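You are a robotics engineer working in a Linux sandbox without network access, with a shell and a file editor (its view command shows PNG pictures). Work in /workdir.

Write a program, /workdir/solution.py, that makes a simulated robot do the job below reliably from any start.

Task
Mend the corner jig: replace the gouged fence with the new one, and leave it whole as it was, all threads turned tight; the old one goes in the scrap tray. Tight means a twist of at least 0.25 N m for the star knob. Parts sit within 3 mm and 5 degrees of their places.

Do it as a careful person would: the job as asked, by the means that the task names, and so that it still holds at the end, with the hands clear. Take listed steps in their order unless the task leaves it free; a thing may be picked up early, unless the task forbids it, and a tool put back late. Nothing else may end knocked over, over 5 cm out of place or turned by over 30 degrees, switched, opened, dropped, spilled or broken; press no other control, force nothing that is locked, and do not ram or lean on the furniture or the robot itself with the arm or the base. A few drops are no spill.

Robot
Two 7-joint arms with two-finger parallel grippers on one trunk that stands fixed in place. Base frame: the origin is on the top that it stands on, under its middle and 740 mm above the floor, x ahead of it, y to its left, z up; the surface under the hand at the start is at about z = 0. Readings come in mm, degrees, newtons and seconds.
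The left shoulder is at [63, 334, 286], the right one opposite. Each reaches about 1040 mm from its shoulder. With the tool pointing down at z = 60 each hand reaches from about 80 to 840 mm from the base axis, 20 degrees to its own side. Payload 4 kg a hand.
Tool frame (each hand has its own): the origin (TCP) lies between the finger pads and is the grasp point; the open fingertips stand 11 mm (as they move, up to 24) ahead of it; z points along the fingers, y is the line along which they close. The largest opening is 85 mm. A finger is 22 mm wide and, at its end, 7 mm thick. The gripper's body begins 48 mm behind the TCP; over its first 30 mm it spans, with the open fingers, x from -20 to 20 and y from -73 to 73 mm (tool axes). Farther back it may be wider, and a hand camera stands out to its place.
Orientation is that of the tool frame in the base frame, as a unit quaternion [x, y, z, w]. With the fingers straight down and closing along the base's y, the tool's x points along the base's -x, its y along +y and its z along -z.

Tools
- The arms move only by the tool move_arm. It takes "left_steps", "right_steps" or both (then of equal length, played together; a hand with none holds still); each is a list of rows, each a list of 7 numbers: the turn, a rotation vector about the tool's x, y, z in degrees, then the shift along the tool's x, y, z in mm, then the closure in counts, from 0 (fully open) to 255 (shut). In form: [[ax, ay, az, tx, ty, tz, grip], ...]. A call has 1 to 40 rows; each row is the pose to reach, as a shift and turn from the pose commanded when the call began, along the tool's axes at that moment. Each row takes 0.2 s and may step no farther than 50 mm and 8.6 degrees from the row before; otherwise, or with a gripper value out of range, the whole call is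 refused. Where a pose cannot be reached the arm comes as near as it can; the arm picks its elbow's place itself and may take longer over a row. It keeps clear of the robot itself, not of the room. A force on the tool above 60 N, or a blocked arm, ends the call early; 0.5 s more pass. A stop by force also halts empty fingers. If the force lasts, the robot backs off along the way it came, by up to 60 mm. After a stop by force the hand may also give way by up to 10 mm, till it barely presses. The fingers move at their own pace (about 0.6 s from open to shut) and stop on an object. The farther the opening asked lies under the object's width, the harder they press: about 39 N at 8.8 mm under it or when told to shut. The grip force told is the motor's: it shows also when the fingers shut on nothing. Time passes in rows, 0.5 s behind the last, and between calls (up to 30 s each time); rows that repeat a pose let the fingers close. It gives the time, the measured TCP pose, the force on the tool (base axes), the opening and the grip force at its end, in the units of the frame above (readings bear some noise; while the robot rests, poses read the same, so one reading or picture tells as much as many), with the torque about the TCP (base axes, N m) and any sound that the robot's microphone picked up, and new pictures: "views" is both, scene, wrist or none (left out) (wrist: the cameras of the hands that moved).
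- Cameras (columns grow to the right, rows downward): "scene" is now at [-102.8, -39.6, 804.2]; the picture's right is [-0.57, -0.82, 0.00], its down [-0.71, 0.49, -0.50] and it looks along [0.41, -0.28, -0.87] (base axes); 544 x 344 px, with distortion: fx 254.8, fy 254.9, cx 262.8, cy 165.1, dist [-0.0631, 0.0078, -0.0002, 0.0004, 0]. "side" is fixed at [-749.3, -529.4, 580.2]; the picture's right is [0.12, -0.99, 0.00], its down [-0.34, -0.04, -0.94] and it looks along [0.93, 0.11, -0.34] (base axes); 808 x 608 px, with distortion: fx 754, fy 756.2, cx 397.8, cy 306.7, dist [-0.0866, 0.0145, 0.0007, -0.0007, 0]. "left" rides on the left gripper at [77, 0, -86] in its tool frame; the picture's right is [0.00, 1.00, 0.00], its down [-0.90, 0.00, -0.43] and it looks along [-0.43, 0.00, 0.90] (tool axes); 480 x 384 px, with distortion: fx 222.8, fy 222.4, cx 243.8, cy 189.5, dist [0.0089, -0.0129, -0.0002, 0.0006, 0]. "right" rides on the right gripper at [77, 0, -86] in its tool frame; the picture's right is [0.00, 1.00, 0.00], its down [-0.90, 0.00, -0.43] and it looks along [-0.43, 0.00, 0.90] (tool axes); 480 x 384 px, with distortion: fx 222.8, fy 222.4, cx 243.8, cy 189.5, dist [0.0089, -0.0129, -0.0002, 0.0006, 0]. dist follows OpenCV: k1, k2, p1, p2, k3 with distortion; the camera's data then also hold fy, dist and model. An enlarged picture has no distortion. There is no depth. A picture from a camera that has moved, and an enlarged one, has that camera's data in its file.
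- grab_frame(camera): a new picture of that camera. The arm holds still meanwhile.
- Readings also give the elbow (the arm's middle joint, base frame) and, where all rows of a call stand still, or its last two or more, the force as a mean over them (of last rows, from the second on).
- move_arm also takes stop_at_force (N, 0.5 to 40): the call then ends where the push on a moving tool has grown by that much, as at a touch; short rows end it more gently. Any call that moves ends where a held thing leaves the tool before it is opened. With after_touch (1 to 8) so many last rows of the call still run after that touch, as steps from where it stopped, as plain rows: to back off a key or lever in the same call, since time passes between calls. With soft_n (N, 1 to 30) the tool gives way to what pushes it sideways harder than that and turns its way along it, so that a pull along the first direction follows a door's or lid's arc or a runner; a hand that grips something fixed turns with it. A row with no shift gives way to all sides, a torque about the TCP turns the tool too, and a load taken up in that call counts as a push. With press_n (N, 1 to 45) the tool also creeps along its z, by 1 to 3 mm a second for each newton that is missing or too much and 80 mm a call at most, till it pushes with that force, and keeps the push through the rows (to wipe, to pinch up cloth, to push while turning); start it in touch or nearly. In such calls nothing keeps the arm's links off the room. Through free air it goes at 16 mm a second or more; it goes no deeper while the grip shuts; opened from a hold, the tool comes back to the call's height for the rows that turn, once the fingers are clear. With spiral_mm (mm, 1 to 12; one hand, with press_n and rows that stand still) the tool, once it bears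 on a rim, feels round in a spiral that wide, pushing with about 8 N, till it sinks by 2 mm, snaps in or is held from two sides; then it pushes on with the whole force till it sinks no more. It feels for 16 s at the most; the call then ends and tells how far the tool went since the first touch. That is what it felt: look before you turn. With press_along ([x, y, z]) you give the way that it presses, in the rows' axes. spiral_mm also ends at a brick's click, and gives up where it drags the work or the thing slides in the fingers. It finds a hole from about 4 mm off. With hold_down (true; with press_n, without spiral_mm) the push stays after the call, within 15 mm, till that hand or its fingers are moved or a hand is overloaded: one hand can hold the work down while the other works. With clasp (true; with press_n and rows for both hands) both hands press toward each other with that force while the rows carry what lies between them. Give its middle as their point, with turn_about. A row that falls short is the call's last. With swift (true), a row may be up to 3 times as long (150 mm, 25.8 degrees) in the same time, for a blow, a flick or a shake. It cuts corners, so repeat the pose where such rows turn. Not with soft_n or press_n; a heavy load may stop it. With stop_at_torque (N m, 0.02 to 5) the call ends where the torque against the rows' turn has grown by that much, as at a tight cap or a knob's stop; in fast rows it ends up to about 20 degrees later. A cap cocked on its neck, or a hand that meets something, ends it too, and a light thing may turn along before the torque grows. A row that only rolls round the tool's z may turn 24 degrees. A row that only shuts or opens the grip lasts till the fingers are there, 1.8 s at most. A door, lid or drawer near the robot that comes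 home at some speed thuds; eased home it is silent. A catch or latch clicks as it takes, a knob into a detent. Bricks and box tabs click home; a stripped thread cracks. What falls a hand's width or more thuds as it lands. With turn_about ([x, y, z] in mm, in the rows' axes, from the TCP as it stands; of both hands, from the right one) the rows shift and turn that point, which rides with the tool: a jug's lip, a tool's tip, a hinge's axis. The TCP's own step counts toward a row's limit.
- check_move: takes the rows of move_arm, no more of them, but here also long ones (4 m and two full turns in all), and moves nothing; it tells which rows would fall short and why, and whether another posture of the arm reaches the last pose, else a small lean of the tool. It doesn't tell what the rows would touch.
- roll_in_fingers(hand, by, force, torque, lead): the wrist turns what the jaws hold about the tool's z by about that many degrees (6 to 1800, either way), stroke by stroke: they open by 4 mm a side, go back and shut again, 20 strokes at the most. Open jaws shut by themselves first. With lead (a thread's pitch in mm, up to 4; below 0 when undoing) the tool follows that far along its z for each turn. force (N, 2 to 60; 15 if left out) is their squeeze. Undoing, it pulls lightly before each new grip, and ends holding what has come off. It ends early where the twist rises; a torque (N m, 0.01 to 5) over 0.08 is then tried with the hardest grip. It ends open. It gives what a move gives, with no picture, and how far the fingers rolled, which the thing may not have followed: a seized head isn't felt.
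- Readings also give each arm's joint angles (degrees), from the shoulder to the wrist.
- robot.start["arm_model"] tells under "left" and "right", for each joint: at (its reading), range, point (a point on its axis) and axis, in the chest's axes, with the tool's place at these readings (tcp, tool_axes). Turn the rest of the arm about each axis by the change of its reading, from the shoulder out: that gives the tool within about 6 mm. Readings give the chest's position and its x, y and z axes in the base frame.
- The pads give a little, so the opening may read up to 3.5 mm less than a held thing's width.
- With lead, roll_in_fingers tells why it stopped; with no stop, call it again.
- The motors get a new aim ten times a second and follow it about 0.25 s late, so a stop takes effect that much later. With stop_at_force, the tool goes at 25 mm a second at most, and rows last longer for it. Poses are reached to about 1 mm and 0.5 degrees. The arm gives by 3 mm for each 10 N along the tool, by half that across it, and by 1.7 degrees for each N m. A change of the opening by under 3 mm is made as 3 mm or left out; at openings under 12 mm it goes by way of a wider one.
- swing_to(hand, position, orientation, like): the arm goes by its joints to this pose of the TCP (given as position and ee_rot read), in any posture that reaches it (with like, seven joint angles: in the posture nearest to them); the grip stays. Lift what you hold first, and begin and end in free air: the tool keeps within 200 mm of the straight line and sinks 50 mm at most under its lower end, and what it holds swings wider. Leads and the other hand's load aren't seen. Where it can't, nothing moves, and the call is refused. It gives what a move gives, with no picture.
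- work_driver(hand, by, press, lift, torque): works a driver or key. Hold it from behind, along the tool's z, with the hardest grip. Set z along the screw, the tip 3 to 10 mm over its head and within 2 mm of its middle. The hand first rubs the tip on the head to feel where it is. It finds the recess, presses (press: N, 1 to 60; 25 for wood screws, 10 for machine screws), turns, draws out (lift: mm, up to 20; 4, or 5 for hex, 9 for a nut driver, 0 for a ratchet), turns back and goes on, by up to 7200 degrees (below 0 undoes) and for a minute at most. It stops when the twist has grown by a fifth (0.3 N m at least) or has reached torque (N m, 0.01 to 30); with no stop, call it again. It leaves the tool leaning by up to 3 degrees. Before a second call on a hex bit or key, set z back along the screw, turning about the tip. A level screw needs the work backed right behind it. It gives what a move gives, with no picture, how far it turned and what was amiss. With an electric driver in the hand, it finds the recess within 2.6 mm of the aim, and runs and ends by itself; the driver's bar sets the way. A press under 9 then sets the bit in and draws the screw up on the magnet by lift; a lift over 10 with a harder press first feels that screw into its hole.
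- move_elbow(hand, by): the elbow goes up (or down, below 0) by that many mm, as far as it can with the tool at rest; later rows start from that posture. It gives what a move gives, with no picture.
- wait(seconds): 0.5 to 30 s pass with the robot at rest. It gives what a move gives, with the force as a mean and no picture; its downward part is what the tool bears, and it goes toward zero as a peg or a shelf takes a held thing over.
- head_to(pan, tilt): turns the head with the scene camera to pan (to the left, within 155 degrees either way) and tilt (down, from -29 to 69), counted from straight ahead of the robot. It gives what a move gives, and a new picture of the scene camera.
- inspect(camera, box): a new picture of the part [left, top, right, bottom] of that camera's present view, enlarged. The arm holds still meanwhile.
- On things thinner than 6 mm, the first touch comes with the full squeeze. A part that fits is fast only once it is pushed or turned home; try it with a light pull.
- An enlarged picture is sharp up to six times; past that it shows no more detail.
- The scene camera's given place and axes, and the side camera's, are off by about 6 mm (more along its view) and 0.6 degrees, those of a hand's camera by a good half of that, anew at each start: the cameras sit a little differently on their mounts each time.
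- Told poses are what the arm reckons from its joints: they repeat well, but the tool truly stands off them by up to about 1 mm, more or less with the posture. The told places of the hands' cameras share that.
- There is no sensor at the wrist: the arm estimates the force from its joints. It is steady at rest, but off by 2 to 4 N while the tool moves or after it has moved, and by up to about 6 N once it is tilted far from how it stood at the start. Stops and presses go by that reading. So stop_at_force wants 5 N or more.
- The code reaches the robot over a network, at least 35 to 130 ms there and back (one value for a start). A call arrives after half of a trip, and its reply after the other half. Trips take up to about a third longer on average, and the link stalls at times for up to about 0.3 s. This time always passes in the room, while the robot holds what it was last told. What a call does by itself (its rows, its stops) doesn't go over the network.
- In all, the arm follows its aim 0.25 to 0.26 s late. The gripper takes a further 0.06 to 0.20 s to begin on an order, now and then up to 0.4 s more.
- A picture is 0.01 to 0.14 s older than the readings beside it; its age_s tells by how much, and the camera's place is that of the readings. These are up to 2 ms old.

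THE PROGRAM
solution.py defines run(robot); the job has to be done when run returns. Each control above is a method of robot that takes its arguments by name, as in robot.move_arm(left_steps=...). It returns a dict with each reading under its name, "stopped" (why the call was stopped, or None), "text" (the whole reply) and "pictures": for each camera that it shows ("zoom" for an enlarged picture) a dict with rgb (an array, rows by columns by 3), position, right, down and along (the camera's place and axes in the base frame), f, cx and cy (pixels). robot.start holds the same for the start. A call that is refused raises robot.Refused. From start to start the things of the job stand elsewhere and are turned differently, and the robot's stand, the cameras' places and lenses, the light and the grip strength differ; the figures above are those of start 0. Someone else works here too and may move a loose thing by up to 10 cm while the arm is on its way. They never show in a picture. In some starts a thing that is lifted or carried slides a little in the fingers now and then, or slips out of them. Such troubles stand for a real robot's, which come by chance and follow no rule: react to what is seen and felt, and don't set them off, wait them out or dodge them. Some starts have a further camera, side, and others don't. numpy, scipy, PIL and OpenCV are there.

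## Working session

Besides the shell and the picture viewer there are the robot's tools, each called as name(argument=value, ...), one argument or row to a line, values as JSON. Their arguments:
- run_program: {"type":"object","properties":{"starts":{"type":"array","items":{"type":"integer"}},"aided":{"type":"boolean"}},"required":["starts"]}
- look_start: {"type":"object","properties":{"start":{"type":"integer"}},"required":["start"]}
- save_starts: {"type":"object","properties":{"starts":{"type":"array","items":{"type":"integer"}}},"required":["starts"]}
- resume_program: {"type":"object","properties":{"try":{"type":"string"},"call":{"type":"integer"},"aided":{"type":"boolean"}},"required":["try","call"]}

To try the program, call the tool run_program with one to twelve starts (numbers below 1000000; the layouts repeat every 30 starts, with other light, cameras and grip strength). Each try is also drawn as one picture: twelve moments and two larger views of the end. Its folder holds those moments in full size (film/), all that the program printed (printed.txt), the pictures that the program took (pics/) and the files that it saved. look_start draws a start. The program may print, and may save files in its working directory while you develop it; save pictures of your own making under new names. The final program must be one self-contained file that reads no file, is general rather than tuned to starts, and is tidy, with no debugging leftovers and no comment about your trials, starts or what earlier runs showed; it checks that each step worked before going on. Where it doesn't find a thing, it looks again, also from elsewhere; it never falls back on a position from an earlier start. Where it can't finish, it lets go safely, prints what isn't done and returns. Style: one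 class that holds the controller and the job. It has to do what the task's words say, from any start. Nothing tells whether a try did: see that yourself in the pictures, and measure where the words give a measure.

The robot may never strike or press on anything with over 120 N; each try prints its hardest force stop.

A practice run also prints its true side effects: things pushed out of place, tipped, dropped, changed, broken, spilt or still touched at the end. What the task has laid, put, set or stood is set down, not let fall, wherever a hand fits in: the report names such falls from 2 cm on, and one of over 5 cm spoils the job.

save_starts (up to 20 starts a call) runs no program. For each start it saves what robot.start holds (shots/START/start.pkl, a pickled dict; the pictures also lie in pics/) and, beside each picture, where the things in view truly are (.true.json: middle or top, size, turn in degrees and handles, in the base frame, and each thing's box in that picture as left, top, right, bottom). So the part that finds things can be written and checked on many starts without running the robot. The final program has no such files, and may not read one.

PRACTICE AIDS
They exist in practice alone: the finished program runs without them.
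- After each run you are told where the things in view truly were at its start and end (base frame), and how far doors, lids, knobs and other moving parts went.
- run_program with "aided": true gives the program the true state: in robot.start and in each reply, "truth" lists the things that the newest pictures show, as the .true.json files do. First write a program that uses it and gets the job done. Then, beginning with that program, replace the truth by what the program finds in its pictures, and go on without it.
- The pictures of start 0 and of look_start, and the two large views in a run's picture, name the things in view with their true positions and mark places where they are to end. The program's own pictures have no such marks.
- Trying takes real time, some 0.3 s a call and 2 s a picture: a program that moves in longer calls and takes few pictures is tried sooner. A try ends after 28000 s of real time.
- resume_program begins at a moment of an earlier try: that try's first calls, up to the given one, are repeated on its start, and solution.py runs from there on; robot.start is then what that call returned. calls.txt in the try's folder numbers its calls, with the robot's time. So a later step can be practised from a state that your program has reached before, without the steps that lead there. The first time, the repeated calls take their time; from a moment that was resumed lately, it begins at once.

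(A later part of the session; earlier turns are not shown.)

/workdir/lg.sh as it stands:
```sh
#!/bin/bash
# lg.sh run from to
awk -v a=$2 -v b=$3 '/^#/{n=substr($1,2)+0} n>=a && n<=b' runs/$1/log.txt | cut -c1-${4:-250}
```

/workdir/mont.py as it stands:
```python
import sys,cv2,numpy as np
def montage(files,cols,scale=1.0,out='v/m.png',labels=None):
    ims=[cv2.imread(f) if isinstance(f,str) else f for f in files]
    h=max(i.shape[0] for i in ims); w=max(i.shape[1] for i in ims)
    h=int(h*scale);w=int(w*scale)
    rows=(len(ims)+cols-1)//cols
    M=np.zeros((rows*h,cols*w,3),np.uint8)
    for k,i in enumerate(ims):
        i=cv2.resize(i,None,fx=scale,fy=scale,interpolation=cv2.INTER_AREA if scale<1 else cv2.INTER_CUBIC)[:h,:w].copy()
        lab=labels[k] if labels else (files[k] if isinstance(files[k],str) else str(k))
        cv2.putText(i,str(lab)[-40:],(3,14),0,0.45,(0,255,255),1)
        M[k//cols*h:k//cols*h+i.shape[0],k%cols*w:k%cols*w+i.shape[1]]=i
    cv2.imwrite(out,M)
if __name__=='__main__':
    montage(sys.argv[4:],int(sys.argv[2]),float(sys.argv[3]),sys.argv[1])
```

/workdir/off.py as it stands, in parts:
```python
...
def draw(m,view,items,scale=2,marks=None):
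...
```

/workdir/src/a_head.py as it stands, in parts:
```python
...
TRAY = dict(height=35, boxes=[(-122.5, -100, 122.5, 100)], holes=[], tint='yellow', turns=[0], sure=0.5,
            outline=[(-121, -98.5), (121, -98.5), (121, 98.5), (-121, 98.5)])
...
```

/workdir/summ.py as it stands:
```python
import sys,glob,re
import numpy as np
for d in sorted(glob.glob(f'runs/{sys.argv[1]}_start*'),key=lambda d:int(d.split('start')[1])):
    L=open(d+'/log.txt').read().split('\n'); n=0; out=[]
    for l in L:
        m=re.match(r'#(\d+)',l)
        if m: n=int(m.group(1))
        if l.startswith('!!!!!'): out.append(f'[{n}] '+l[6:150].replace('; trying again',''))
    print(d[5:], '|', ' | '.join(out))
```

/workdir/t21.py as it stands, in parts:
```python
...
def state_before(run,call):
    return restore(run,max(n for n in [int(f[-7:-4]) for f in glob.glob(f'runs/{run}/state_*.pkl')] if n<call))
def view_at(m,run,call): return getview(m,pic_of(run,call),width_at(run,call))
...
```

run_program(
  starts=[24,25,26,27,28,29,23,9,31,32,36,39],
  aided=true,
)

```text
start 24: the program ran to its end; ended at 903 s after 553 calls; force stops 0; side effects: none; picture: runs/022_start24/film.png
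truly, at the start (base frame, mm): new fence middle [172.0, -211.0, 9.0], turned -146.0 degrees; clamp bar middle [356.0, -367.0, 40.0], turned -45.0 degrees; star knob middle [434.0, -379.0, 59.0], turned -45.0 degrees; star knob middle [278.0, -347.0, 59.0], turned -45.0 degrees; gouged fence middle [358.0, -381.0, 26.0], turned -45.0 degrees; scrap tray top [573.0, -572.0, 4.0], turned -45.0 degrees; scrap tray middle [573.0, -572.0, 18.0], turned -45.0 degrees; jig plate middle [361.0, -388.0, 26.0], turned -45.0 degrees; jig leaflet middle [633.0, -282.0, 133.0], turned -52.0 degrees
truly, at the end (base frame, mm): new fence middle [358.0, -382.0, 26.0], turned -45.0 degrees; clamp bar middle [355.0, -367.0, 40.0], turned -45.0 degrees; star knob middle [433.0, -380.0, 59.0], turned 60.0 degrees; star knob middle [277.0, -348.0, 59.0], turned 61.0 degrees; gouged fence middle [571.0, -577.0, 13.0], turned -45.0 degrees; scrap tray top [573.0, -572.0, 4.0], turned -45.0 degrees; jig plate middle [361.0, -389.0, 26.0], turned -45.0 degrees; jig leaflet middle [633.0, -282.0, 133.0], turned -52.0 degrees; scrap tray middle [573.0, -572.0, 18.0], turned -45.0 degrees
the old fence slipped out of the fingers; trying again
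the new fence had to be laid down for a better grip; trying again
the new fence slipped out of the fingers; trying again
The jig is mended and the gouged fence is in the scrap tray.

start 25: the program ran to its end; ended at 895 s after 545 calls; force stops 0; side effects: none; picture: runs/022_start25/film.png
truly, at the start (base frame, mm): new fence middle [190.0, -134.0, 9.0], turned -123.0 degrees; clamp bar middle [356.0, -367.0, 40.0], turned -45.0 degrees; star knob middle [434.0, -379.0, 59.0], turned -45.0 degrees; star knob middle [278.0, -347.0, 59.0], turned -45.0 degrees; gouged fence middle [358.0, -381.0, 26.0], turned -45.0 degrees; scrap tray top [573.0, -572.0, 4.0], turned -45.0 degrees; jig leaflet middle [630.0, -240.0, 133.0], turned -49.0 degrees; jig plate middle [361.0, -388.0, 26.0], turned -45.0 degrees; scrap tray middle [573.0, -572.0, 18.0], turned -45.0 degrees
truly, at the end (base frame, mm): new fence middle [357.0, -381.0, 26.0], turned -45.0 degrees; clamp bar middle [355.0, -367.0, 40.0], turned -45.0 degrees; star knob middle [434.0, -379.0, 59.0], turned 50.0 degrees; star knob middle [277.0, -347.0, 59.0], turned -174.0 degrees; gouged fence middle [571.0, -578.0, 13.0], turned -45.0 degrees; scrap tray top [573.0, -572.0, 4.0], turned -45.0 degrees; jig plate middle [361.0, -388.0, 26.0], turned -45.0 degrees; jig leaflet middle [630.0, -240.0, 133.0], turned -49.0 degrees; scrap tray middle [573.0, -572.0, 18.0], turned -45.0 degrees
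the new fence had to be laid down for a better grip; trying again
The jig is mended and the gouged fence is in the scrap tray.

start 26: the program ran to its end; ended at 845 s after 522 calls; force stops 0; side effects: none; picture: runs/022_start26/film.png
truly, at the start (base frame, mm): new fence middle [246.0, -165.0, 9.0], turned -42.0 degrees; clamp bar middle [356.0, -367.0, 40.0], turned -45.0 degrees; star knob middle [434.0, -379.0, 59.0], turned -45.0 degrees; star knob middle [278.0, -347.0, 59.0], turned -45.0 degrees; gouged fence middle [358.0, -381.0, 26.0], turned -45.0 degrees; scrap tray top [573.0, -572.0, 4.0], turned -45.0 degrees; jig leaflet middle [533.0, -124.0, 133.0], turned -43.0 degrees; jig plate middle [361.0, -388.0, 26.0], turned -45.0 degrees; scrap tray middle [573.0, -572.0, 18.0], turned -45.0 degrees
truly, at the end (base frame, mm): new fence middle [358.0, -380.0, 26.0], turned -44.0 degrees; clamp bar middle [357.0, -366.0, 40.0], turned -45.0 degrees; star knob middle [435.0, -377.0, 59.0], turned 57.0 degrees; star knob middle [278.0, -347.0, 59.0], turned 64.0 degrees; gouged fence middle [570.0, -576.0, 13.0], turned -45.0 degrees; scrap tray top [573.0, -572.0, 4.0], turned -45.0 degrees; jig plate middle [362.0, -387.0, 26.0], turned -44.0 degrees; jig leaflet middle [533.0, -124.0, 133.0], turned -43.0 degrees; scrap tray middle [573.0, -572.0, 18.0], turned -45.0 degrees
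The jig is mended and the gouged fence is in the scrap tray.

start 27: the program ran to its end; ended at 905 s after 539 calls; force stops 0; side effects: none; picture: runs/022_start27/film.png
truly, at the start (base frame, mm): new fence middle [243.0, -65.0, 9.0], turned 42.0 degrees; clamp bar middle [356.0, -367.0, 40.0], turned -45.0 degrees; star knob middle [434.0, -379.0, 59.0], turned -45.0 degrees; star knob middle [278.0, -347.0, 59.0], turned -45.0 degrees; gouged fence middle [358.0, -381.0, 26.0], turned -45.0 degrees; scrap tray top [573.0, -572.0, 4.0], turned -45.0 degrees; jig plate middle [361.0, -388.0, 26.0], turned -45.0 degrees; scrap tray middle [573.0, -572.0, 18.0], turned -45.0 degrees; jig leaflet middle [646.0, -267.0, 133.0], turned -49.0 degrees
truly, at the end (base frame, mm): new fence middle [358.0, -380.0, 26.0], turned -45.0 degrees; clamp bar middle [356.0, -365.0, 40.0], turned -45.0 degrees; star knob middle [434.0, -378.0, 59.0], turned 56.0 degrees; star knob middle [278.0, -347.0, 59.0], turned -174.0 degrees; gouged fence middle [574.0, -579.0, 13.0], turned -45.0 degrees; scrap tray top [573.0, -572.0, 4.0], turned -45.0 degrees; jig plate middle [361.0, -388.0, 26.0], turned -45.0 degrees; jig leaflet middle [646.0, -267.0, 133.0], turned -49.0 degrees; scrap tray middle [573.0, -572.0, 18.0], turned -45.0 degrees
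The jig is mended and the gouged fence is in the scrap tray.

start 28: the program ran to its end; ended at 896 s after 545 calls; force stops 0; side effects: none; picture: runs/022_start28/film.png
truly, at the start (base frame, mm): new fence middle [160.0, -152.0, 9.0], turned 77.0 degrees; clamp bar middle [356.0, -367.0, 40.0], turned -45.0 degrees; star knob middle [434.0, -379.0, 59.0], turned -45.0 degrees; star knob middle [278.0, -347.0, 59.0], turned -45.0 degrees; gouged fence middle [358.0, -381.0, 26.0], turned -45.0 degrees; scrap tray top [573.0, -572.0, 4.0], turned -45.0 degrees; jig leaflet middle [518.0, -171.0, 133.0], turned -46.0 degrees; jig plate middle [361.0, -388.0, 26.0], turned -45.0 degrees; scrap tray middle [573.0, -572.0, 18.0], turned -45.0 degrees
truly, at the end (base frame, mm): new fence middle [357.0, -382.0, 26.0], turned -44.0 degrees; clamp bar middle [355.0, -368.0, 40.0], turned -44.0 degrees; star knob middle [434.0, -379.0, 59.0], turned 57.0 degrees; star knob middle [277.0, -349.0, 59.0], turned 62.0 degrees; gouged fence middle [569.0, -578.0, 13.0], turned -45.0 degrees; scrap tray top [573.0, -572.0, 4.0], turned -45.0 degrees; jig plate middle [361.0, -389.0, 26.0], turned -44.0 degrees; jig leaflet middle [518.0, -171.0, 133.0], turned -46.0 degrees; scrap tray middle [573.0, -572.0, 18.0], turned -45.0 degrees
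the new fence had to be laid down for a better grip; trying again
The jig is mended and the gouged fence is in the scrap tray.

start 29: the program ran to its end; ended at 842 s after 503 calls; force stops 0; side effects: none; picture: runs/022_start29/film.png
truly, at the start (base frame, mm): new fence middle [234.0, -171.0, 9.0], turned -59.0 degrees; clamp bar middle [356.0, -367.0, 40.0], turned -45.0 degrees; star knob middle [434.0, -379.0, 59.0], turned -45.0 degrees; star knob middle [278.0, -347.0, 59.0], turned -45.0 degrees; gouged fence middle [358.0, -381.0, 26.0], turned -45.0 degrees; scrap tray top [573.0, -572.0, 4.0], turned -45.0 degrees; jig plate middle [361.0, -388.0, 26.0], turned -45.0 degrees; jig leaflet middle [568.0, -182.0, 133.0], turned -53.0 degrees; scrap tray middle [573.0, -572.0, 18.0], turned -45.0 degrees
truly, at the end (base frame, mm): new fence middle [358.0, -381.0, 26.0], turned -44.0 degrees; clamp bar middle [356.0, -367.0, 40.0], turned -44.0 degrees; star knob middle [434.0, -378.0, 59.0], turned 62.0 degrees; star knob middle [277.0, -348.0, 59.0], turned 177.0 degrees; gouged fence middle [568.0, -576.0, 13.0], turned -45.0 degrees; scrap tray top [573.0, -572.0, 4.0], turned -45.0 degrees; jig plate middle [361.0, -388.0, 26.0], turned -44.0 degrees; jig leaflet middle [568.0, -182.0, 133.0], turned -53.0 degrees; scrap tray middle [573.0, -572.0, 18.0], turned -45.0 degrees
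The jig is mended and the gouged fence is in the scrap tray.

start 23: the program ran to its end; ended at 945 s after 541 calls; force stops 0; side effects: none; picture: runs/022_start23/film.png
truly, at the start (base frame, mm): new fence middle [126.0, -113.0, 9.0], turned -97.0 degrees; clamp bar middle [356.0, -367.0, 40.0], turned -45.0 degrees; star knob middle [434.0, -379.0, 59.0], turned -45.0 degrees; star knob middle [278.0, -347.0, 59.0], turned -45.0 degrees; gouged fence middle [358.0, -381.0, 26.0], turned -45.0 degrees; scrap tray top [573.0, -572.0, 4.0], turned -45.0 degrees; jig leaflet middle [553.0, -225.0, 133.0], turned -40.0 degrees; scrap tray middle [573.0, -572.0, 18.0], turned -45.0 degrees; jig plate middle [361.0, -388.0, 26.0], turned -45.0 degrees
truly, at the end (base frame, mm): new fence middle [358.0, -381.0, 26.0], turned -45.0 degrees; clamp bar middle [356.0, -367.0, 40.0], turned -45.0 degrees; star knob middle [434.0, -379.0, 59.0], turned 62.0 degrees; star knob middle [277.0, -348.0, 59.0], turned 71.0 degrees; gouged fence middle [555.0, -563.0, 13.0], turned -45.0 degrees; scrap tray top [573.0, -572.0, 4.0], turned -45.0 degrees; jig plate middle [361.0, -388.0, 26.0], turned -45.0 degrees; jig leaflet middle [553.0, -225.0, 133.0], turned -40.0 degrees; scrap tray middle [573.0, -572.0, 18.0], turned -45.0 degrees
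the new fence had to be laid down for a better grip; trying again
The jig is mended and the gouged fence is in the scrap tray.

start 9: the program ran to its end; ended at 890 s after 525 calls; force stops 0; side effects: none; picture: runs/022_start9/film.png
truly, at the start (base frame, mm): new fence middle [188.0, -246.0, 9.0], turned 144.0 degrees; clamp bar middle [356.0, -367.0, 40.0], turned -45.0 degrees; star knob middle [434.0, -379.0, 59.0], turned -45.0 degrees; star knob middle [278.0, -347.0, 59.0], turned -45.0 degrees; gouged fence middle [358.0, -381.0, 26.0], turned -45.0 degrees; scrap tray top [573.0, -572.0, 4.0], turned -45.0 degrees; jig leaflet middle [561.0, -158.0, 133.0], turned -45.0 degrees; scrap tray middle [573.0, -572.0, 18.0], turned -45.0 degrees; jig plate middle [361.0, -388.0, 26.0], turned -45.0 degrees
truly, at the end (base frame, mm): new fence middle [358.0, -382.0, 26.0], turned -45.0 degrees; clamp bar middle [356.0, -367.0, 40.0], turned -45.0 degrees; star knob middle [434.0, -379.0, 59.0], turned 50.0 degrees; star knob middle [278.0, -348.0, 59.0], turned 66.0 degrees; gouged fence middle [569.0, -577.0, 13.0], turned -45.0 degrees; scrap tray top [573.0, -572.0, 4.0], turned -45.0 degrees; jig plate middle [362.0, -389.0, 26.0], turned -45.0 degrees; jig leaflet middle [561.0, -158.0, 133.0], turned -45.0 degrees; scrap tray middle [573.0, -572.0, 18.0], turned -45.0 degrees
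the new fence had to be laid down for a better grip; trying again
The jig is mended and the gouged fence is in the scrap tray.

start 31: the program ran to its end; ended at 891 s after 535 calls; force stops 0; side effects: none; picture: runs/022_start31/film.png
truly, at the start (base frame, mm): new fence middle [138.0, -199.0, 9.0], turned -60.0 degrees; clamp bar middle [356.0, -367.0, 40.0], turned -45.0 degrees; star knob middle [434.0, -379.0, 59.0], turned -45.0 degrees; star knob middle [278.0, -347.0, 59.0], turned -45.0 degrees; gouged fence middle [358.0, -381.0, 26.0], turned -45.0 degrees; scrap tray top [573.0, -572.0, 4.0], turned -45.0 degrees; jig leaflet middle [450.0, -163.0, 133.0], turned -43.0 degrees; scrap tray middle [573.0, -572.0, 18.0], turned -45.0 degrees; jig plate middle [361.0, -388.0, 26.0], turned -45.0 degrees
truly, at the end (base frame, mm): new fence middle [360.0, -381.0, 26.0], turned -44.0 degrees; clamp bar middle [358.0, -367.0, 40.0], turned -45.0 degrees; star knob middle [436.0, -378.0, 59.0], turned 55.0 degrees; star knob middle [279.0, -348.0, 59.0], turned 59.0 degrees; gouged fence middle [568.0, -575.0, 13.0], turned -45.0 degrees; scrap tray top [573.0, -572.0, 4.0], turned -45.0 degrees; jig plate middle [363.0, -388.0, 26.0], turned -45.0 degrees; jig leaflet middle [450.0, -163.0, 133.0], turned -43.0 degrees; scrap tray middle [573.0, -572.0, 18.0], turned -45.0 degrees
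the hand did not arrive (out of reach); trying again
the hand did not arrive (out of reach); trying again
the hand did not arrive (out of reach); trying again
the hand did not arrive (out of reach); trying again
the new fence had to be laid down for a better grip; trying again
The jig is mended and the gouged fence is in the scrap tray.

start 32: the program ran to its end; ended at 847 s after 512 calls; force stops 0; side effects: none; picture: runs/022_start32/film.png
truly, at the start (base frame, mm): new fence middle [188.0, -44.0, 9.0], turned 138.0 degrees; clamp bar middle [356.0, -367.0, 40.0], turned -45.0 degrees; star knob middle [434.0, -379.0, 59.0], turned -45.0 degrees; star knob middle [278.0, -347.0, 59.0], turned -45.0 degrees; gouged fence middle [358.0, -381.0, 26.0], turned -45.0 degrees; scrap tray top [573.0, -572.0, 4.0], turned -45.0 degrees; jig leaflet middle [535.0, -111.0, 133.0], turned -46.0 degrees; jig plate middle [361.0, -388.0, 26.0], turned -45.0 degrees; scrap tray middle [573.0, -572.0, 18.0], turned -45.0 degrees
truly, at the end (base frame, mm): new fence middle [358.0, -381.0, 26.0], turned -44.0 degrees; clamp bar middle [356.0, -367.0, 40.0], turned -44.0 degrees; star knob middle [434.0, -378.0, 59.0], turned 60.0 degrees; star knob middle [277.0, -348.0, 59.0], turned 65.0 degrees; gouged fence middle [570.0, -578.0, 13.0], turned -45.0 degrees; scrap tray top [573.0, -572.0, 4.0], turned -45.0 degrees; jig plate middle [361.0, -388.0, 26.0], turned -44.0 degrees; jig leaflet middle [535.0, -111.0, 133.0], turned -46.0 degrees; scrap tray middle [573.0, -572.0, 18.0], turned -45.0 degrees
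The jig is mended and the gouged fence is in the scrap tray.

start 36: the program ran to its end; ended at 914 s after 561 calls; force stops 0; side effects: none; picture: runs/022_start36/film.png
truly, at the start (base frame, mm): new fence middle [166.0, -113.0, 9.0], turned -154.0 degrees; clamp bar middle [356.0, -367.0, 40.0], turned -45.0 degrees; star knob middle [434.0, -379.0, 59.0], turned -45.0 degrees; star knob middle [278.0, -347.0, 59.0], turned -45.0 degrees; gouged fence middle [358.0, -381.0, 26.0], turned -45.0 degrees; scrap tray top [573.0, -572.0, 4.0], turned -45.0 degrees; jig leaflet middle [583.0, -192.0, 133.0], turned -51.0 degrees; jig plate middle [361.0, -388.0, 26.0], turned -45.0 degrees; scrap tray middle [573.0, -572.0, 18.0], turned -45.0 degrees
truly, at the end (base frame, mm): new fence middle [357.0, -382.0, 26.0], turned -45.0 degrees; clamp bar middle [356.0, -368.0, 40.0], turned -44.0 degrees; star knob middle [434.0, -379.0, 59.0], turned 59.0 degrees; star knob middle [277.0, -348.0, 59.0], turned 59.0 degrees; gouged fence middle [576.0, -582.0, 13.0], turned -45.0 degrees; scrap tray top [573.0, -572.0, 4.0], turned -45.0 degrees; jig plate middle [361.0, -389.0, 26.0], turned -45.0 degrees; jig leaflet middle [583.0, -192.0, 133.0], turned -51.0 degrees; scrap tray middle [573.0, -572.0, 18.0], turned -45.0 degrees
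the new fence has been moved; trying again
the new fence had to be laid down for a better grip; trying again
the near knob did not take to its thread; trying again
The jig is mended and the gouged fence is in the scrap tray.

start 39: the program ran to its end; ended at 936 s after 553 calls; force stops 0; side effects: none; picture: runs/022_start39/film.png
truly, at the start (base frame, mm): new fence middle [188.0, -246.0, 9.0], turned 144.0 degrees; clamp bar middle [356.0, -367.0, 40.0], turned -45.0 degrees; star knob middle [434.0, -379.0, 59.0], turned -45.0 degrees; star knob middle [278.0, -347.0, 59.0], turned -45.0 degrees; gouged fence middle [358.0, -381.0, 26.0], turned -45.0 degrees; scrap tray top [573.0, -572.0, 4.0], turned -45.0 degrees; jig leaflet middle [561.0, -158.0, 133.0], turned -45.0 degrees; scrap tray middle [573.0, -572.0, 18.0], turned -45.0 degrees; jig plate middle [361.0, -388.0, 26.0], turned -45.0 degrees
truly, at the end (base frame, mm): new fence middle [358.0, -381.0, 26.0], turned -44.0 degrees; clamp bar middle [356.0, -367.0, 40.0], turned -44.0 degrees; star knob middle [434.0, -378.0, 59.0], turned 178.0 degrees; star knob middle [278.0, -349.0, 59.0], turned 62.0 degrees; gouged fence middle [571.0, -578.0, 13.0], turned -45.0 degrees; scrap tray top [573.0, -572.0, 4.0], turned -45.0 degrees; jig plate middle [362.0, -388.0, 26.0], turned -44.0 degrees; jig leaflet middle [561.0, -158.0, 133.0], turned -45.0 degrees; scrap tray middle [573.0, -572.0, 18.0], turned -45.0 degrees
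the new fence had to be laid down for a better grip; trying again
The jig is mended and the gouged fence is in the scrap tray.
```

```bash
cd /workdir && python3 summ.py 022 | grep -E "31|36|23"; n=$(python3 summ.py 022 | grep start31 | sed 's/.*start31 | \[\([0-9]*\)\].*/\1/'); ./lg.sh 022_start31 $((n-6)) $((n+26)) 200 | cut -c1-200
```

```text
022_start9 | [289] the new fence had to be laid down for a better grip | [523] The jig is mended and the gouged fence is in the scrap tray.
022_start23 | [288] the new fence had to be laid down for a better grip | [539] The jig is mended and the gouged fence is in the scrap tray.
022_start24 | [261] the old fence slipped out of the fingers | [300] the new fence had to be laid down for a better grip | [313] the new fence slipped out of the fingers | [551] The jig is mended and the gouged fence is in the scrap tray.
022_start31 | [288] the hand did not arrive (out of reach) | [290] the hand did not arrive (out of reach) | [292] the hand did not arrive (out of reach) | [294] the hand did not arrive (out of reach) | [300] the new fence had to be laid down for a better grip | [533] The jig is mended and the gouged fence is in the scrap tray.
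022_start36 | [279] the new fence has been moved | [300] the new fence had to be laid down for a better grip | [376] the near knob did not take to its thread | [559] The jig is mended and the gouged fence is in the scrap tray.
#282 t438 move 1x [ 0.  0.  0.  0.  0.  0. 91.]  -> [ 164.5 -146.5   59.3] h-60.5 l11.8 F [0.2, 1.0, 0.3] w 55.4 J [ 52  28 -27 141   2] 
#283 grab_frame
   confirm new fence centre [ 138.83 -198.35    9.  ] [-60.35   0.  ] share 0.94 
#284 t440 move 2x [-0.3 -0.2 -0.1  6.  -0.2 28.9 91. ] {'stop_at_force': 10} -> [ 164.  -146.4   30. ] h-60.5 l12.2 F [1.2, -0.5, -0.6] w 55.4 J [ 59  33 -19 142  -8] 
#285 t441 move 1x [  0.   0.   0.   0.   0.   0. 255.]  -> [ 163.7 -146.5   30. ] h-60.1 l12.2 F [-0.5, 0.1, -0.4] w 40.2 J [ 59  33 -19 142  -8] 
      TRUTH new fence [(139.0, -199.0, 9.0, -60.0, 0)]
#286 t443 move 3x [  0.   -0.    0.   -9.3   0.1 -43.  255. ] {'stop_at_force': 14} -> [ 164.2 -146.6   73.6] h-60.1 l12.2 F [0.3, 1.9, -2.1] w 40.2 J [ 50  25 -30 140   6] 
      TRUTH new fence [(139.0, -199.0, 53.0, -60.0, 0)]
#287 t455 move 20x [   0.3    0.2   -0.1  183.8  106.6 -162.1  255. ]  -> [205.3  32.2 219.9] h-65.0 l12.2 F [0.1, 1.2, -1.2] w 40.2 J [110  28  52  98  59]  right hand out of reach, approached as far
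      TRUTH new fence [(176.0, -18.0, 198.0, -65.0, 1)]
#288 t457 move 2x [  0.   -0.    0.   -5.3   0.5 -24.4 255. ] {'stop_at_force': 14} -> [205.1  31.4 245.5] h-64.7 l12.2 F [1.3, -0.3, -3.0] w 40.2 J [110  26  52  96  58] 
      TRUTH new fence [(176.0, -18.0, 223.0, -65.0, 1)]
!!!!! the hand did not arrive (out of reach); trying again
#289 t461 move 15x [  0.    0.2  -4.9 112.5 -27.8 151.  255. ]  -> [167.8  74.1 244.5] h-61.4 l11.8 F [1.0, 0.7, -2.4] w 40.2 J [123  41  76  90  73]  right hand out of reach, approached as far as the
      TRUTH new fence [(142.0, 23.0, 223.0, -62.0, 0)]
#290 t464 move 2x [ -0.    0.    0.   -5.1   0.1 -24.5 255. ] {'stop_at_force': 14} -> [168.   74.7 269.9] h-61.4 l11.9 F [0.5, 1.4, -1.7] w 40.2 J [111  28  48  86  55] 
      TRUTH new fence [(142.0, 23.0, 249.0, -62.0, 0)]
!!!!! the hand did not arrive (out of reach); trying again
#291 t466 move 14x [ -0.1  -0.1  -1.4  63.7  -9.1 187.  255. ]  -> [168.   74.9 269.5] h-61.4 l11.9 F [0.4, 1.4, -1.6] w 40.2 J [111  28  48  86  55]  right hand out of reach, approached as far as the
      TRUTH new fence [(142.0, 23.0, 248.0, -62.0, 0)]
#292 t467 move 2x [ -0.    0.    0.   -5.1   0.1 -24.5 255. ] {'stop_at_force': 14} -> [168.   74.9 269.5] h-61.4 l11.9 F [0.5, 1.4, -1.7] w 40.2 J [111  28  48  86  55]  right hand out of reach, appr
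!!!!! the hand did not arrive (out of reach); trying again
#293 t471 move 14x [ -0.1  -0.1  -1.4  63.4  -9.2 186.6 255. ]  -> [158.   83.4 269.2] h-60.6 l11.9 F [-0.3, -0.1, -0.7] w 40.2 J [83 24  1 84 36]  right hand out of reach, approached as far as the ar
      TRUTH new fence [(133.0, 32.0, 248.0, -61.0, 0)]
#294 t472 move 2x [ -0.    0.    0.   -5.2   0.1 -24.5 255. ] {'stop_at_force': 14} -> [157.9  83.5 269.4] h-60.6 l11.9 F [-0.3, 0.0, -0.7] w 40.2 J [83 24  1 84 36]  right hand out of reach, approach
!!!!! the hand did not arrive (out of reach); trying again
#295 t475 move 9x [  0.2  -0.1  -0.7  51.5  -4.6 189.1 255. ]  -> [148.6  91.2  73.5] h-60.3 l11.9 F [-0.4, -0.1, -1.8] w 40.2 J [83 40  0 98 30] 
      TRUTH new fence [(124.0, 39.0, 52.0, -60.0, 0)]
#296 grab_frame
   grip new fence centre [123.61  39.42  52.77] [-60.38   0.22] share 0.92 [ -4.75   0.21   2.78 179.99  12.06]
#297 t476 move 1x [ -0.2  -0.3  -0.4   0.    0.5  -0.  255. ]  -> [149.7  91.9  74.3] h-59.7 l12.4 F [0.8, 1.2, -1.8] w 40.2 J [83 40  0 97 31] 
      TRUTH new fence [(125.0, 39.0, 53.0, -60.0, 1)]
#298 t479 move 3x [ -0.3   0.2   0.2  10.9  -0.7  49.6 255. ] {'stop_at_force': 7} -> [149.1  91.   30.3] h-59.7 l12.4 F [0.3, -0.6, 0.3] w 40.2 J [84 44  1 99 30] stopped in row 3 (right hand): the f
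      TRUTH new fence [(125.0, 38.0, 9.0, -60.0, 0)]
#299 t480 move 1x [ 0.  0.  0.  0.  0.  0. 93.]  -> [149.1  91.1  30.3] h-59.7 l12.4 F [0.3, 0.2, -1.0] w 54.2 J [84 44  1 99 30] 
      TRUTH new fence [(125.0, 39.0, 9.0, -60.0, 0)]
#300 t481 move 3x [  0.   -0.    0.   -9.    0.2 -40.7  93. ]  -> [148.7  91.3  72.3] h-59.7 l12.3 F [-0.2, -0.4, -0.5] w 54.2 J [84 40  0 98 30] 
!!!!! the new fence had to be laid down for a better grip; trying again
#301 t482 move 1x [0. 0. 0. 0. 0. 0. 0.]  -> [148.7  91.5  72.1] h-59.7 l12.3 F [-0.3, -0.4, -0.3] w 85.0 J [84 40  0 98 30] 
#302 t487 move 20x [ 18.3   3.9 137.4  -6.9   0.4 -11.    0. ]  -> [151.5  87.3  84.2] h161.8 l2.8 F [0.6, 1.5, -0.3] w 85.0 J [ 97  36  31 109 -66] 
#303 t489 move 7x [ 1.   2.7 41.6  0.4  0.4 -3.8  0. ]  -> [152.3  87.2  88.1] h120.1 l0.1 F [1.1, 0.2, -0.7] w 85.0 J [ 107   38   44  109 -104] 
#304 grab_frame
   confirm new fence centre [124.54  39.73   9.  ] [-59.97   0.  ] share 1.00 
#305 t490 move 3x [ 0.1 -0.1  0.1 -0.3  0.2 30.1 91. ]  -> [152.1  86.9  57.7] h120.1 l0.1 F [-0.9, 0.8, -0.5] w 55.4 J [ 105   41   41  110 -101] 
#306 t491 move 1x [ 0.  0.  0.  0.  0.  0. 91.]  -> [152.  87.  58.] h120.1 l0.1 F [-0.9, 0.8, -0.4] w 55.4 J [ 105   41   41  110 -101] 
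#307 grab_frame
   confirm new fence centre [124.37  40.05   9.  ] [-59.97   0.  ] share 1.00 
#308 t493 move 2x [ 0.1 -0.1  0.1 -0.3 -0.1 30.  91. ] {'stop_at_force': 10} -> [151.5  87.5  28. ] h120.1 l0.1 F [-0.1, 1.1, -0.3] w 55.4 J [103  45  38 111 -98] 
#309 t495 move 1x [  0.   0.   0.   0.   0.   0. 255.]  -> [151.5  87.5  28. ] h120.1 l0.2 F [0.0, 0.4, 1.4] w 40.2 J [103  45  38 111 -98] 
      TRUTH new fence [(125.0, 38.0, 9.0, -60.0, 0)]
#310 t497 move 3x [ -0.    0.    0.    0.1   0.  -44.  255. ] {'stop_at_force': 14} -> [151.6  87.5  72.4] h120.1 l0.2 F [-0.3, -0.3, -2.6] w 40.2 J [ 106   40   43  110 -102] 
      TRUTH new fence [(125.0, 39.0, 53.0, -60.0, 0)]
#311 t507 move 20x [   0.1   -0.1   -6.7  255.    -9.9 -118.   255. ]  -> [ 287.9 -129.3  189.1] h126.7 l0.4 F [-0.2, 1.2, -2.1] w 40.2 J [ 91  12  59 123 -77] 
      TRUTH new fence [(267.0, -181.0, 170.0, -53.0, 0)]
#312 t510 move 13x [ -0.1   0.4  -9.  210.3  50.8  84.6 255. ]  -> [ 372.4 -328.6  103.5] h135.7 l0.2 F [0.2, 1.4, -3.1] w 40.2 J [ 37  26  49 129  -9] 
      TRUTH new fence [(359.0, -383.0, 85.0, -44.0, 0)]
#313 grab_frame
   grip new fence centre [ 358.9  -382.22   84.57] [-44.31   0.19] share 0.96 [ 0.24  0.32 -0.04  0.    0.04]
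   miss [ 0.08 -1.25 20.04  0.05 -1.4  19.59] plate [ 362.4  -387.98    0.    -44.36    0.  ] creep [ 0.16 -0.09 -0.58]
#314 t512 move 2x [ -0.   -0.1   0.1  -0.8  -0.9  20.4 255. ] {'stop_at_force': 10} -> [ 371.7 -326.7   82.9] h135.7 l0.2 F [-1.4, 0.9, -0.8] w 40.2 J [ 35  29  46 131  -4] 
      TRUTH new fence [(358.0, -381.0, 64.0, -44.0, 0)]
```

```bash
cd /workdir && awk '/===== scrap/,/===== fit/' runs/022_start23/log.txt | cut -c1-190 | tail -32
```

```text
===== scrap the gouged fence
#255 t428 move 1x [0. 0. 0. 0. 0. 0. 0.]  -> [ 299.9 -505.2   72.3] h120.1 l1.4 F [-0.2, 1.5, -0.3] w 85.3 J [-28  25  11 132 -12] 
#256 t431 move 9x [   0.2    1.4  -15.  -118.3 -150.7  -30.9    0. ]  -> [ 371.5 -327.5  105.9] h135.1 l0.0 F [-1.4, 0.7, 0.3] w 85.3 J [  7  20   9 128 -39] 
#257 grab_frame
   confirm old fence centre [ 357.86 -380.86   26.  ] [-44.85   0.  ] share 0.88 
#258 t432 move 3x [-0.  -0.  -0.1  0.5 -0.  30.9 91. ]  -> [ 371.7 -327.6   74. ] h135.1 l0.0 F [-1.0, 1.1, 2.3] w 55.1 J [  6  25   8 130 -37] 
#259 t433 move 1x [ 0.  0.  0.  0.  0.  0. 91.]  -> [ 371.8 -327.6   74.2] h135.1 l0.1 F [-1.0, 1.2, 2.2] w 55.1 J [  6  25   8 130 -37] 
#260 grab_frame
   confirm old fence centre [ 357.67 -380.73   26.  ] [-44.86   0.  ] share 0.88 
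#261 t435 move 2x [-0.1  0.  -0.1  0.2  0.1 29.2 91. ] {'stop_at_force': 10} -> [ 372.  -328.1   45.3] h135.1 l0.1 F [-1.1, 1.1, 2.0] w 55.1 J [  5  30   6 131 -36] 
#262 t437 move 1x [  0.   0.   0.   0.   0.   0. 255.]  -> [ 371.9 -328.2   45.3] h135.1 l0.0 F [-2.1, 1.5, 2.0] w 40.1 J [  5  30   6 131 -36] 
#263 t438 move 1x [ -0.   -0.   -0.1  -0.4  -0.1  -2.7 255. ] {'stop_at_force': 14} -> [ 371.6 -328.1   47.5] h135.1 l0.2 F [-1.5, 2.1, -1.4] w 40.1 J [  5  29   6 131 -36] 
      TRUTH gouged fence [(358.0, -381.0, 28.0, -45.0, 0)]
#264 t441 move 3x [ -0.1   0.1  -0.1  -0.2  -0.3 -55.5 255. ] {'stop_at_force': 14} -> [ 372.2 -327.7  104. ] h135.5 l0.3 F [-0.6, 0.2, -1.8] w 40.1 J [  7  20   9 128 -38] 
      TRUTH gouged fence [(359.0, -381.0, 85.0, -44.0, 0)]
#265 t445 move 18x [ -0.3  -0.    0.5 283.8  -6.4  32.1 255. ]  -> [ 578.8 -523.    72.4] h135.0 l0.4 F [-0.6, 0.1, 0.0] w 40.1 J [-15  46   9  82 -18] 
      TRUTH gouged fence [(564.0, -576.0, 54.0, -45.0, 0)]
#266 grab_frame
      TRUTH gouged fence [(564.0, -576.0, 53.0, -45.0, 0)]
   grip old fence centre [ 564.48 -575.28   52.97] [-44.89   0.34] share 0.86 [-0.87 -0.38  0.66 -0.14  0.08]
   confirm tray centre [ 560.26 -556.52   17.5 ] [-44.96   0.  ] share 1.00 
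#267 t446 move 1x [  0.1  -0.4   0.1 -16.   -3.3  -0.1 255. ]  -> [ 569.8 -508.7   72.4] h135.0 l0.3 F [-0.3, -0.1, -0.6] w 40.1 J [-14  45   9  85 -19] 
      TRUTH gouged fence [(555.0, -562.0, 54.0, -45.0, 0)]
#268 t449 move 3x [  0.3   0.1   0.1   0.6   0.2  46.1 255. ] {'stop_at_force': 7} -> [ 569.6 -509.7   32.1] h135.0 l0.3 F [-0.1, 0.1, 1.6] w 40.1 J [-15  49   8  86 -18] stopped in row 3 (r
      TRUTH gouged fence [(555.0, -563.0, 13.0, -45.0, 0)]
#269 t450 move 1x [ 0.  0.  0.  0.  0.  0. 93.]  -> [ 569.6 -509.8   32.1] h135.0 l0.3 F [-0.2, 0.3, 1.6] w 54.1 J [-15  49   8  86 -18] 
#270 t451 move 2x [ -0.   -0.   -0.   -0.1  -0.1 -39.9  93. ]  -> [ 569.5 -508.7   71.6] h135.0 l0.3 F [-0.8, 1.3, -0.5] w 54.1 J [-14  45   9  85 -19] 
#271 t453 move 5x [ -0.2   0.2   0.  -10.   40.1 -88.5  93. ]  -> [ 533.7 -531.   160.6] h135.0 l0.3 F [0.1, 1.5, -0.7] w 54.1 J [-17  35  10  85 -16] 
#272 grab_frame
   confirm tray centre [ 560.27 -556.25   17.5 ] [-44.95   0.  ] share 0.76 
   confirm old fence centre [ 555.4  -561.65   13.  ] [-44.98   0.  ] share 0.99 
===== fit the new fence
```

```bash
cd /workdir && for d in runs/02[12]_*; do echo $d $(grep -h -m1 "TRUTH scrap tray" $d/log.txt | cut -c24-40) $(grep -h -E "(spot|confirm) tray" $d/log.txt | sed -E 's/.*centre \[ *([-0-9.]+) +([-0-9.]+).*share ([0-9.]+).*/| \1 \2 \3/'); done; cat > t44.py <<'EOF'
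from t32 import *
run='022_start23'; m=state_before(run,266); ims=[]
for call in (3,4,266,272):
    calls=[int(l.split()[0]) for l in open(f'runs/{run}/calls.txt') if 'grab' in l]
    call=min(calls,key=lambda c:abs(c-call)) if call>5 else calls[call-3]
    v=view_at(m,run,call)
    ims.append(draw(m,v,[(TRAY,m.at['tray'])],2))
montage(ims,2,0.65,'v/m.png')
EOF
rm -f v/m.png; python3 t44.py; python3 -c "
from mont import montage
import cv2,glob
montage([cv2.imread(f) for f in sorted(glob.glob('shots/*/pics/000_side.png'))[:6]],3,0.55,'v/n.png')"
```

```text
runs/021_start10 [(573.0, -572.0, | 573. -568. 0.97 | 575.64 -567.83 0.74 | 575.12 -572.32 0.99 | 572.57 -569.91 1.00
runs/021_start11 [(573.0, -572.0, | 570. -574. 0.99 | 574.33 -572.37 0.85 | 574.2 -571.99 0.98 | 573.02 -570.92 0.97
runs/021_start12 [(573.0, -572.0, | 573. -571. 0.98 | 575.78 -570.75 0.98 | 575.79 -571.76 1.00 | 573.12 -568.96 0.99
runs/021_start13 [(644.0, -643.0, | 642. -640. 0.97 | 644.88 -640.4 0.93 | 645.66 -642.27 0.99 | 643.57 -639.68 1.00
runs/021_start18 [(573.0, -572.0, | 576. -580. 0.96 | 578.81 -575.63 0.98 | 574.98 -571.48 0.99 | 573.05 -569.48 1.00
runs/021_start19 [(644.0, -643.0, | 642. -640. 0.95 | 647.32 -639.97 0.97 | 645.88 -643.04 0.99 | 643.41 -641.02 0.98
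runs/021_start2 [(573.0, -572.0, | 570. -574. 0.98 | 574.37 -571.71 0.96 | 574.48 -571.72 1.00 | 572.86 -570.3 0.99
runs/021_start20 [(573.0, -572.0, | 576. -577. 0.97 | 580.81 -575.07 0.93 | 579.06 -576.95 0.97 | 572.33 -569.95 1.00
runs/021_start21 [(573.0, -572.0, | 573. -580. 0.96 | 577.05 -576.29 1.00 | 574.25 -572.39 1.00 | 571.81 -570.48 1.00
runs/021_start22 [(644.0, -643.0, | 648. -643. 0.91 | 652.95 -641.81 0.98 | 646.01 -642.26 1.00 | 644.05 -640.2 1.00
runs/021_start23 [(573.0, -572.0, | 567. -571. 0.98 | 570.58 -570.01 0.72 | 570.86 -566.99 1.00 | 573.11 -569.2 0.99
runs/021_start5 [(609.0, -608.0, | 609. -613. 0.96 | 612.61 -611.06 1.00 | 617.6 -615.08 1.00 | 607.38 -604.73 1.00
runs/022_start23 [(573.0, -572.0, | 567. -571. 0.98 | 570.33 -569.78 0.72 | 560.26 -556.52 1.00 | 560.27 -556.25 0.76
runs/022_start24 [(573.0, -572.0, | 573. -580. 0.98 | 575.61 -575.86 0.98 | 575.73 -572.81 1.00 | 576.7 -573.16 1.00
runs/022_start25 [(573.0, -572.0, | 573. -574. 0.96 | 574.49 -574.03 0.84 | 575.88 -573.51 1.00 | 571.99 -569.69 1.00
runs/022_start26 [(573.0, -572.0, | 570. -571. 0.99 | 574.3 -570.92 0.97 | 575.49 -570.8 1.00 | 574.05 -569.18 1.00
runs/022_start27 [(573.0, -572.0, | 570. -574. 0.98 | 571.91 -571.46 0.95 | 577.7 -574. 1.00 | 573.31 -569.78 1.00
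runs/022_start28 [(573.0, -572.0, | 567. -577. 0.97 | 572.51 -574.8 0.69 | 574.92 -572.15 1.00 | 573. -570.01 1.00
runs/022_start29 [(573.0, -572.0, | 576. -571. 0.97 | 579.69 -570.46 0.93 | 572.26 -569.73 0.98 | 572.52 -569.93 0.98
runs/022_start31 [(573.0, -572.0, | 573. -568. 0.98 | 574.1 -568.2 0.83 | 573.64 -569.45 0.98 | 573.65 -569.07 0.94
runs/022_start32 [(573.0, -572.0, | 573. -574. 0.98 | 576.76 -570.79 0.97 | 575.45 -573.04 1.00 | 572.09 -569.79 1.00
runs/022_start36 [(573.0, -572.0, | 570. -574. 0.98 | 573.66 -572.85 0.84 | 579.62 -576.63 1.00 | 572.28 -569.41 1.00
runs/022_start39 [(573.0, -572.0, | 573. -574. 0.96 | 575.54 -572.5 0.78 | 575.04 -572.58 1.00 | 572.95 -571.04 0.98
runs/022_start9 [(573.0, -572.0, | 576. -571. 0.97 | 578.73 -570.88 0.98 | 574.61 -570.98 0.95 | 572.64 -568.94 0.95
```

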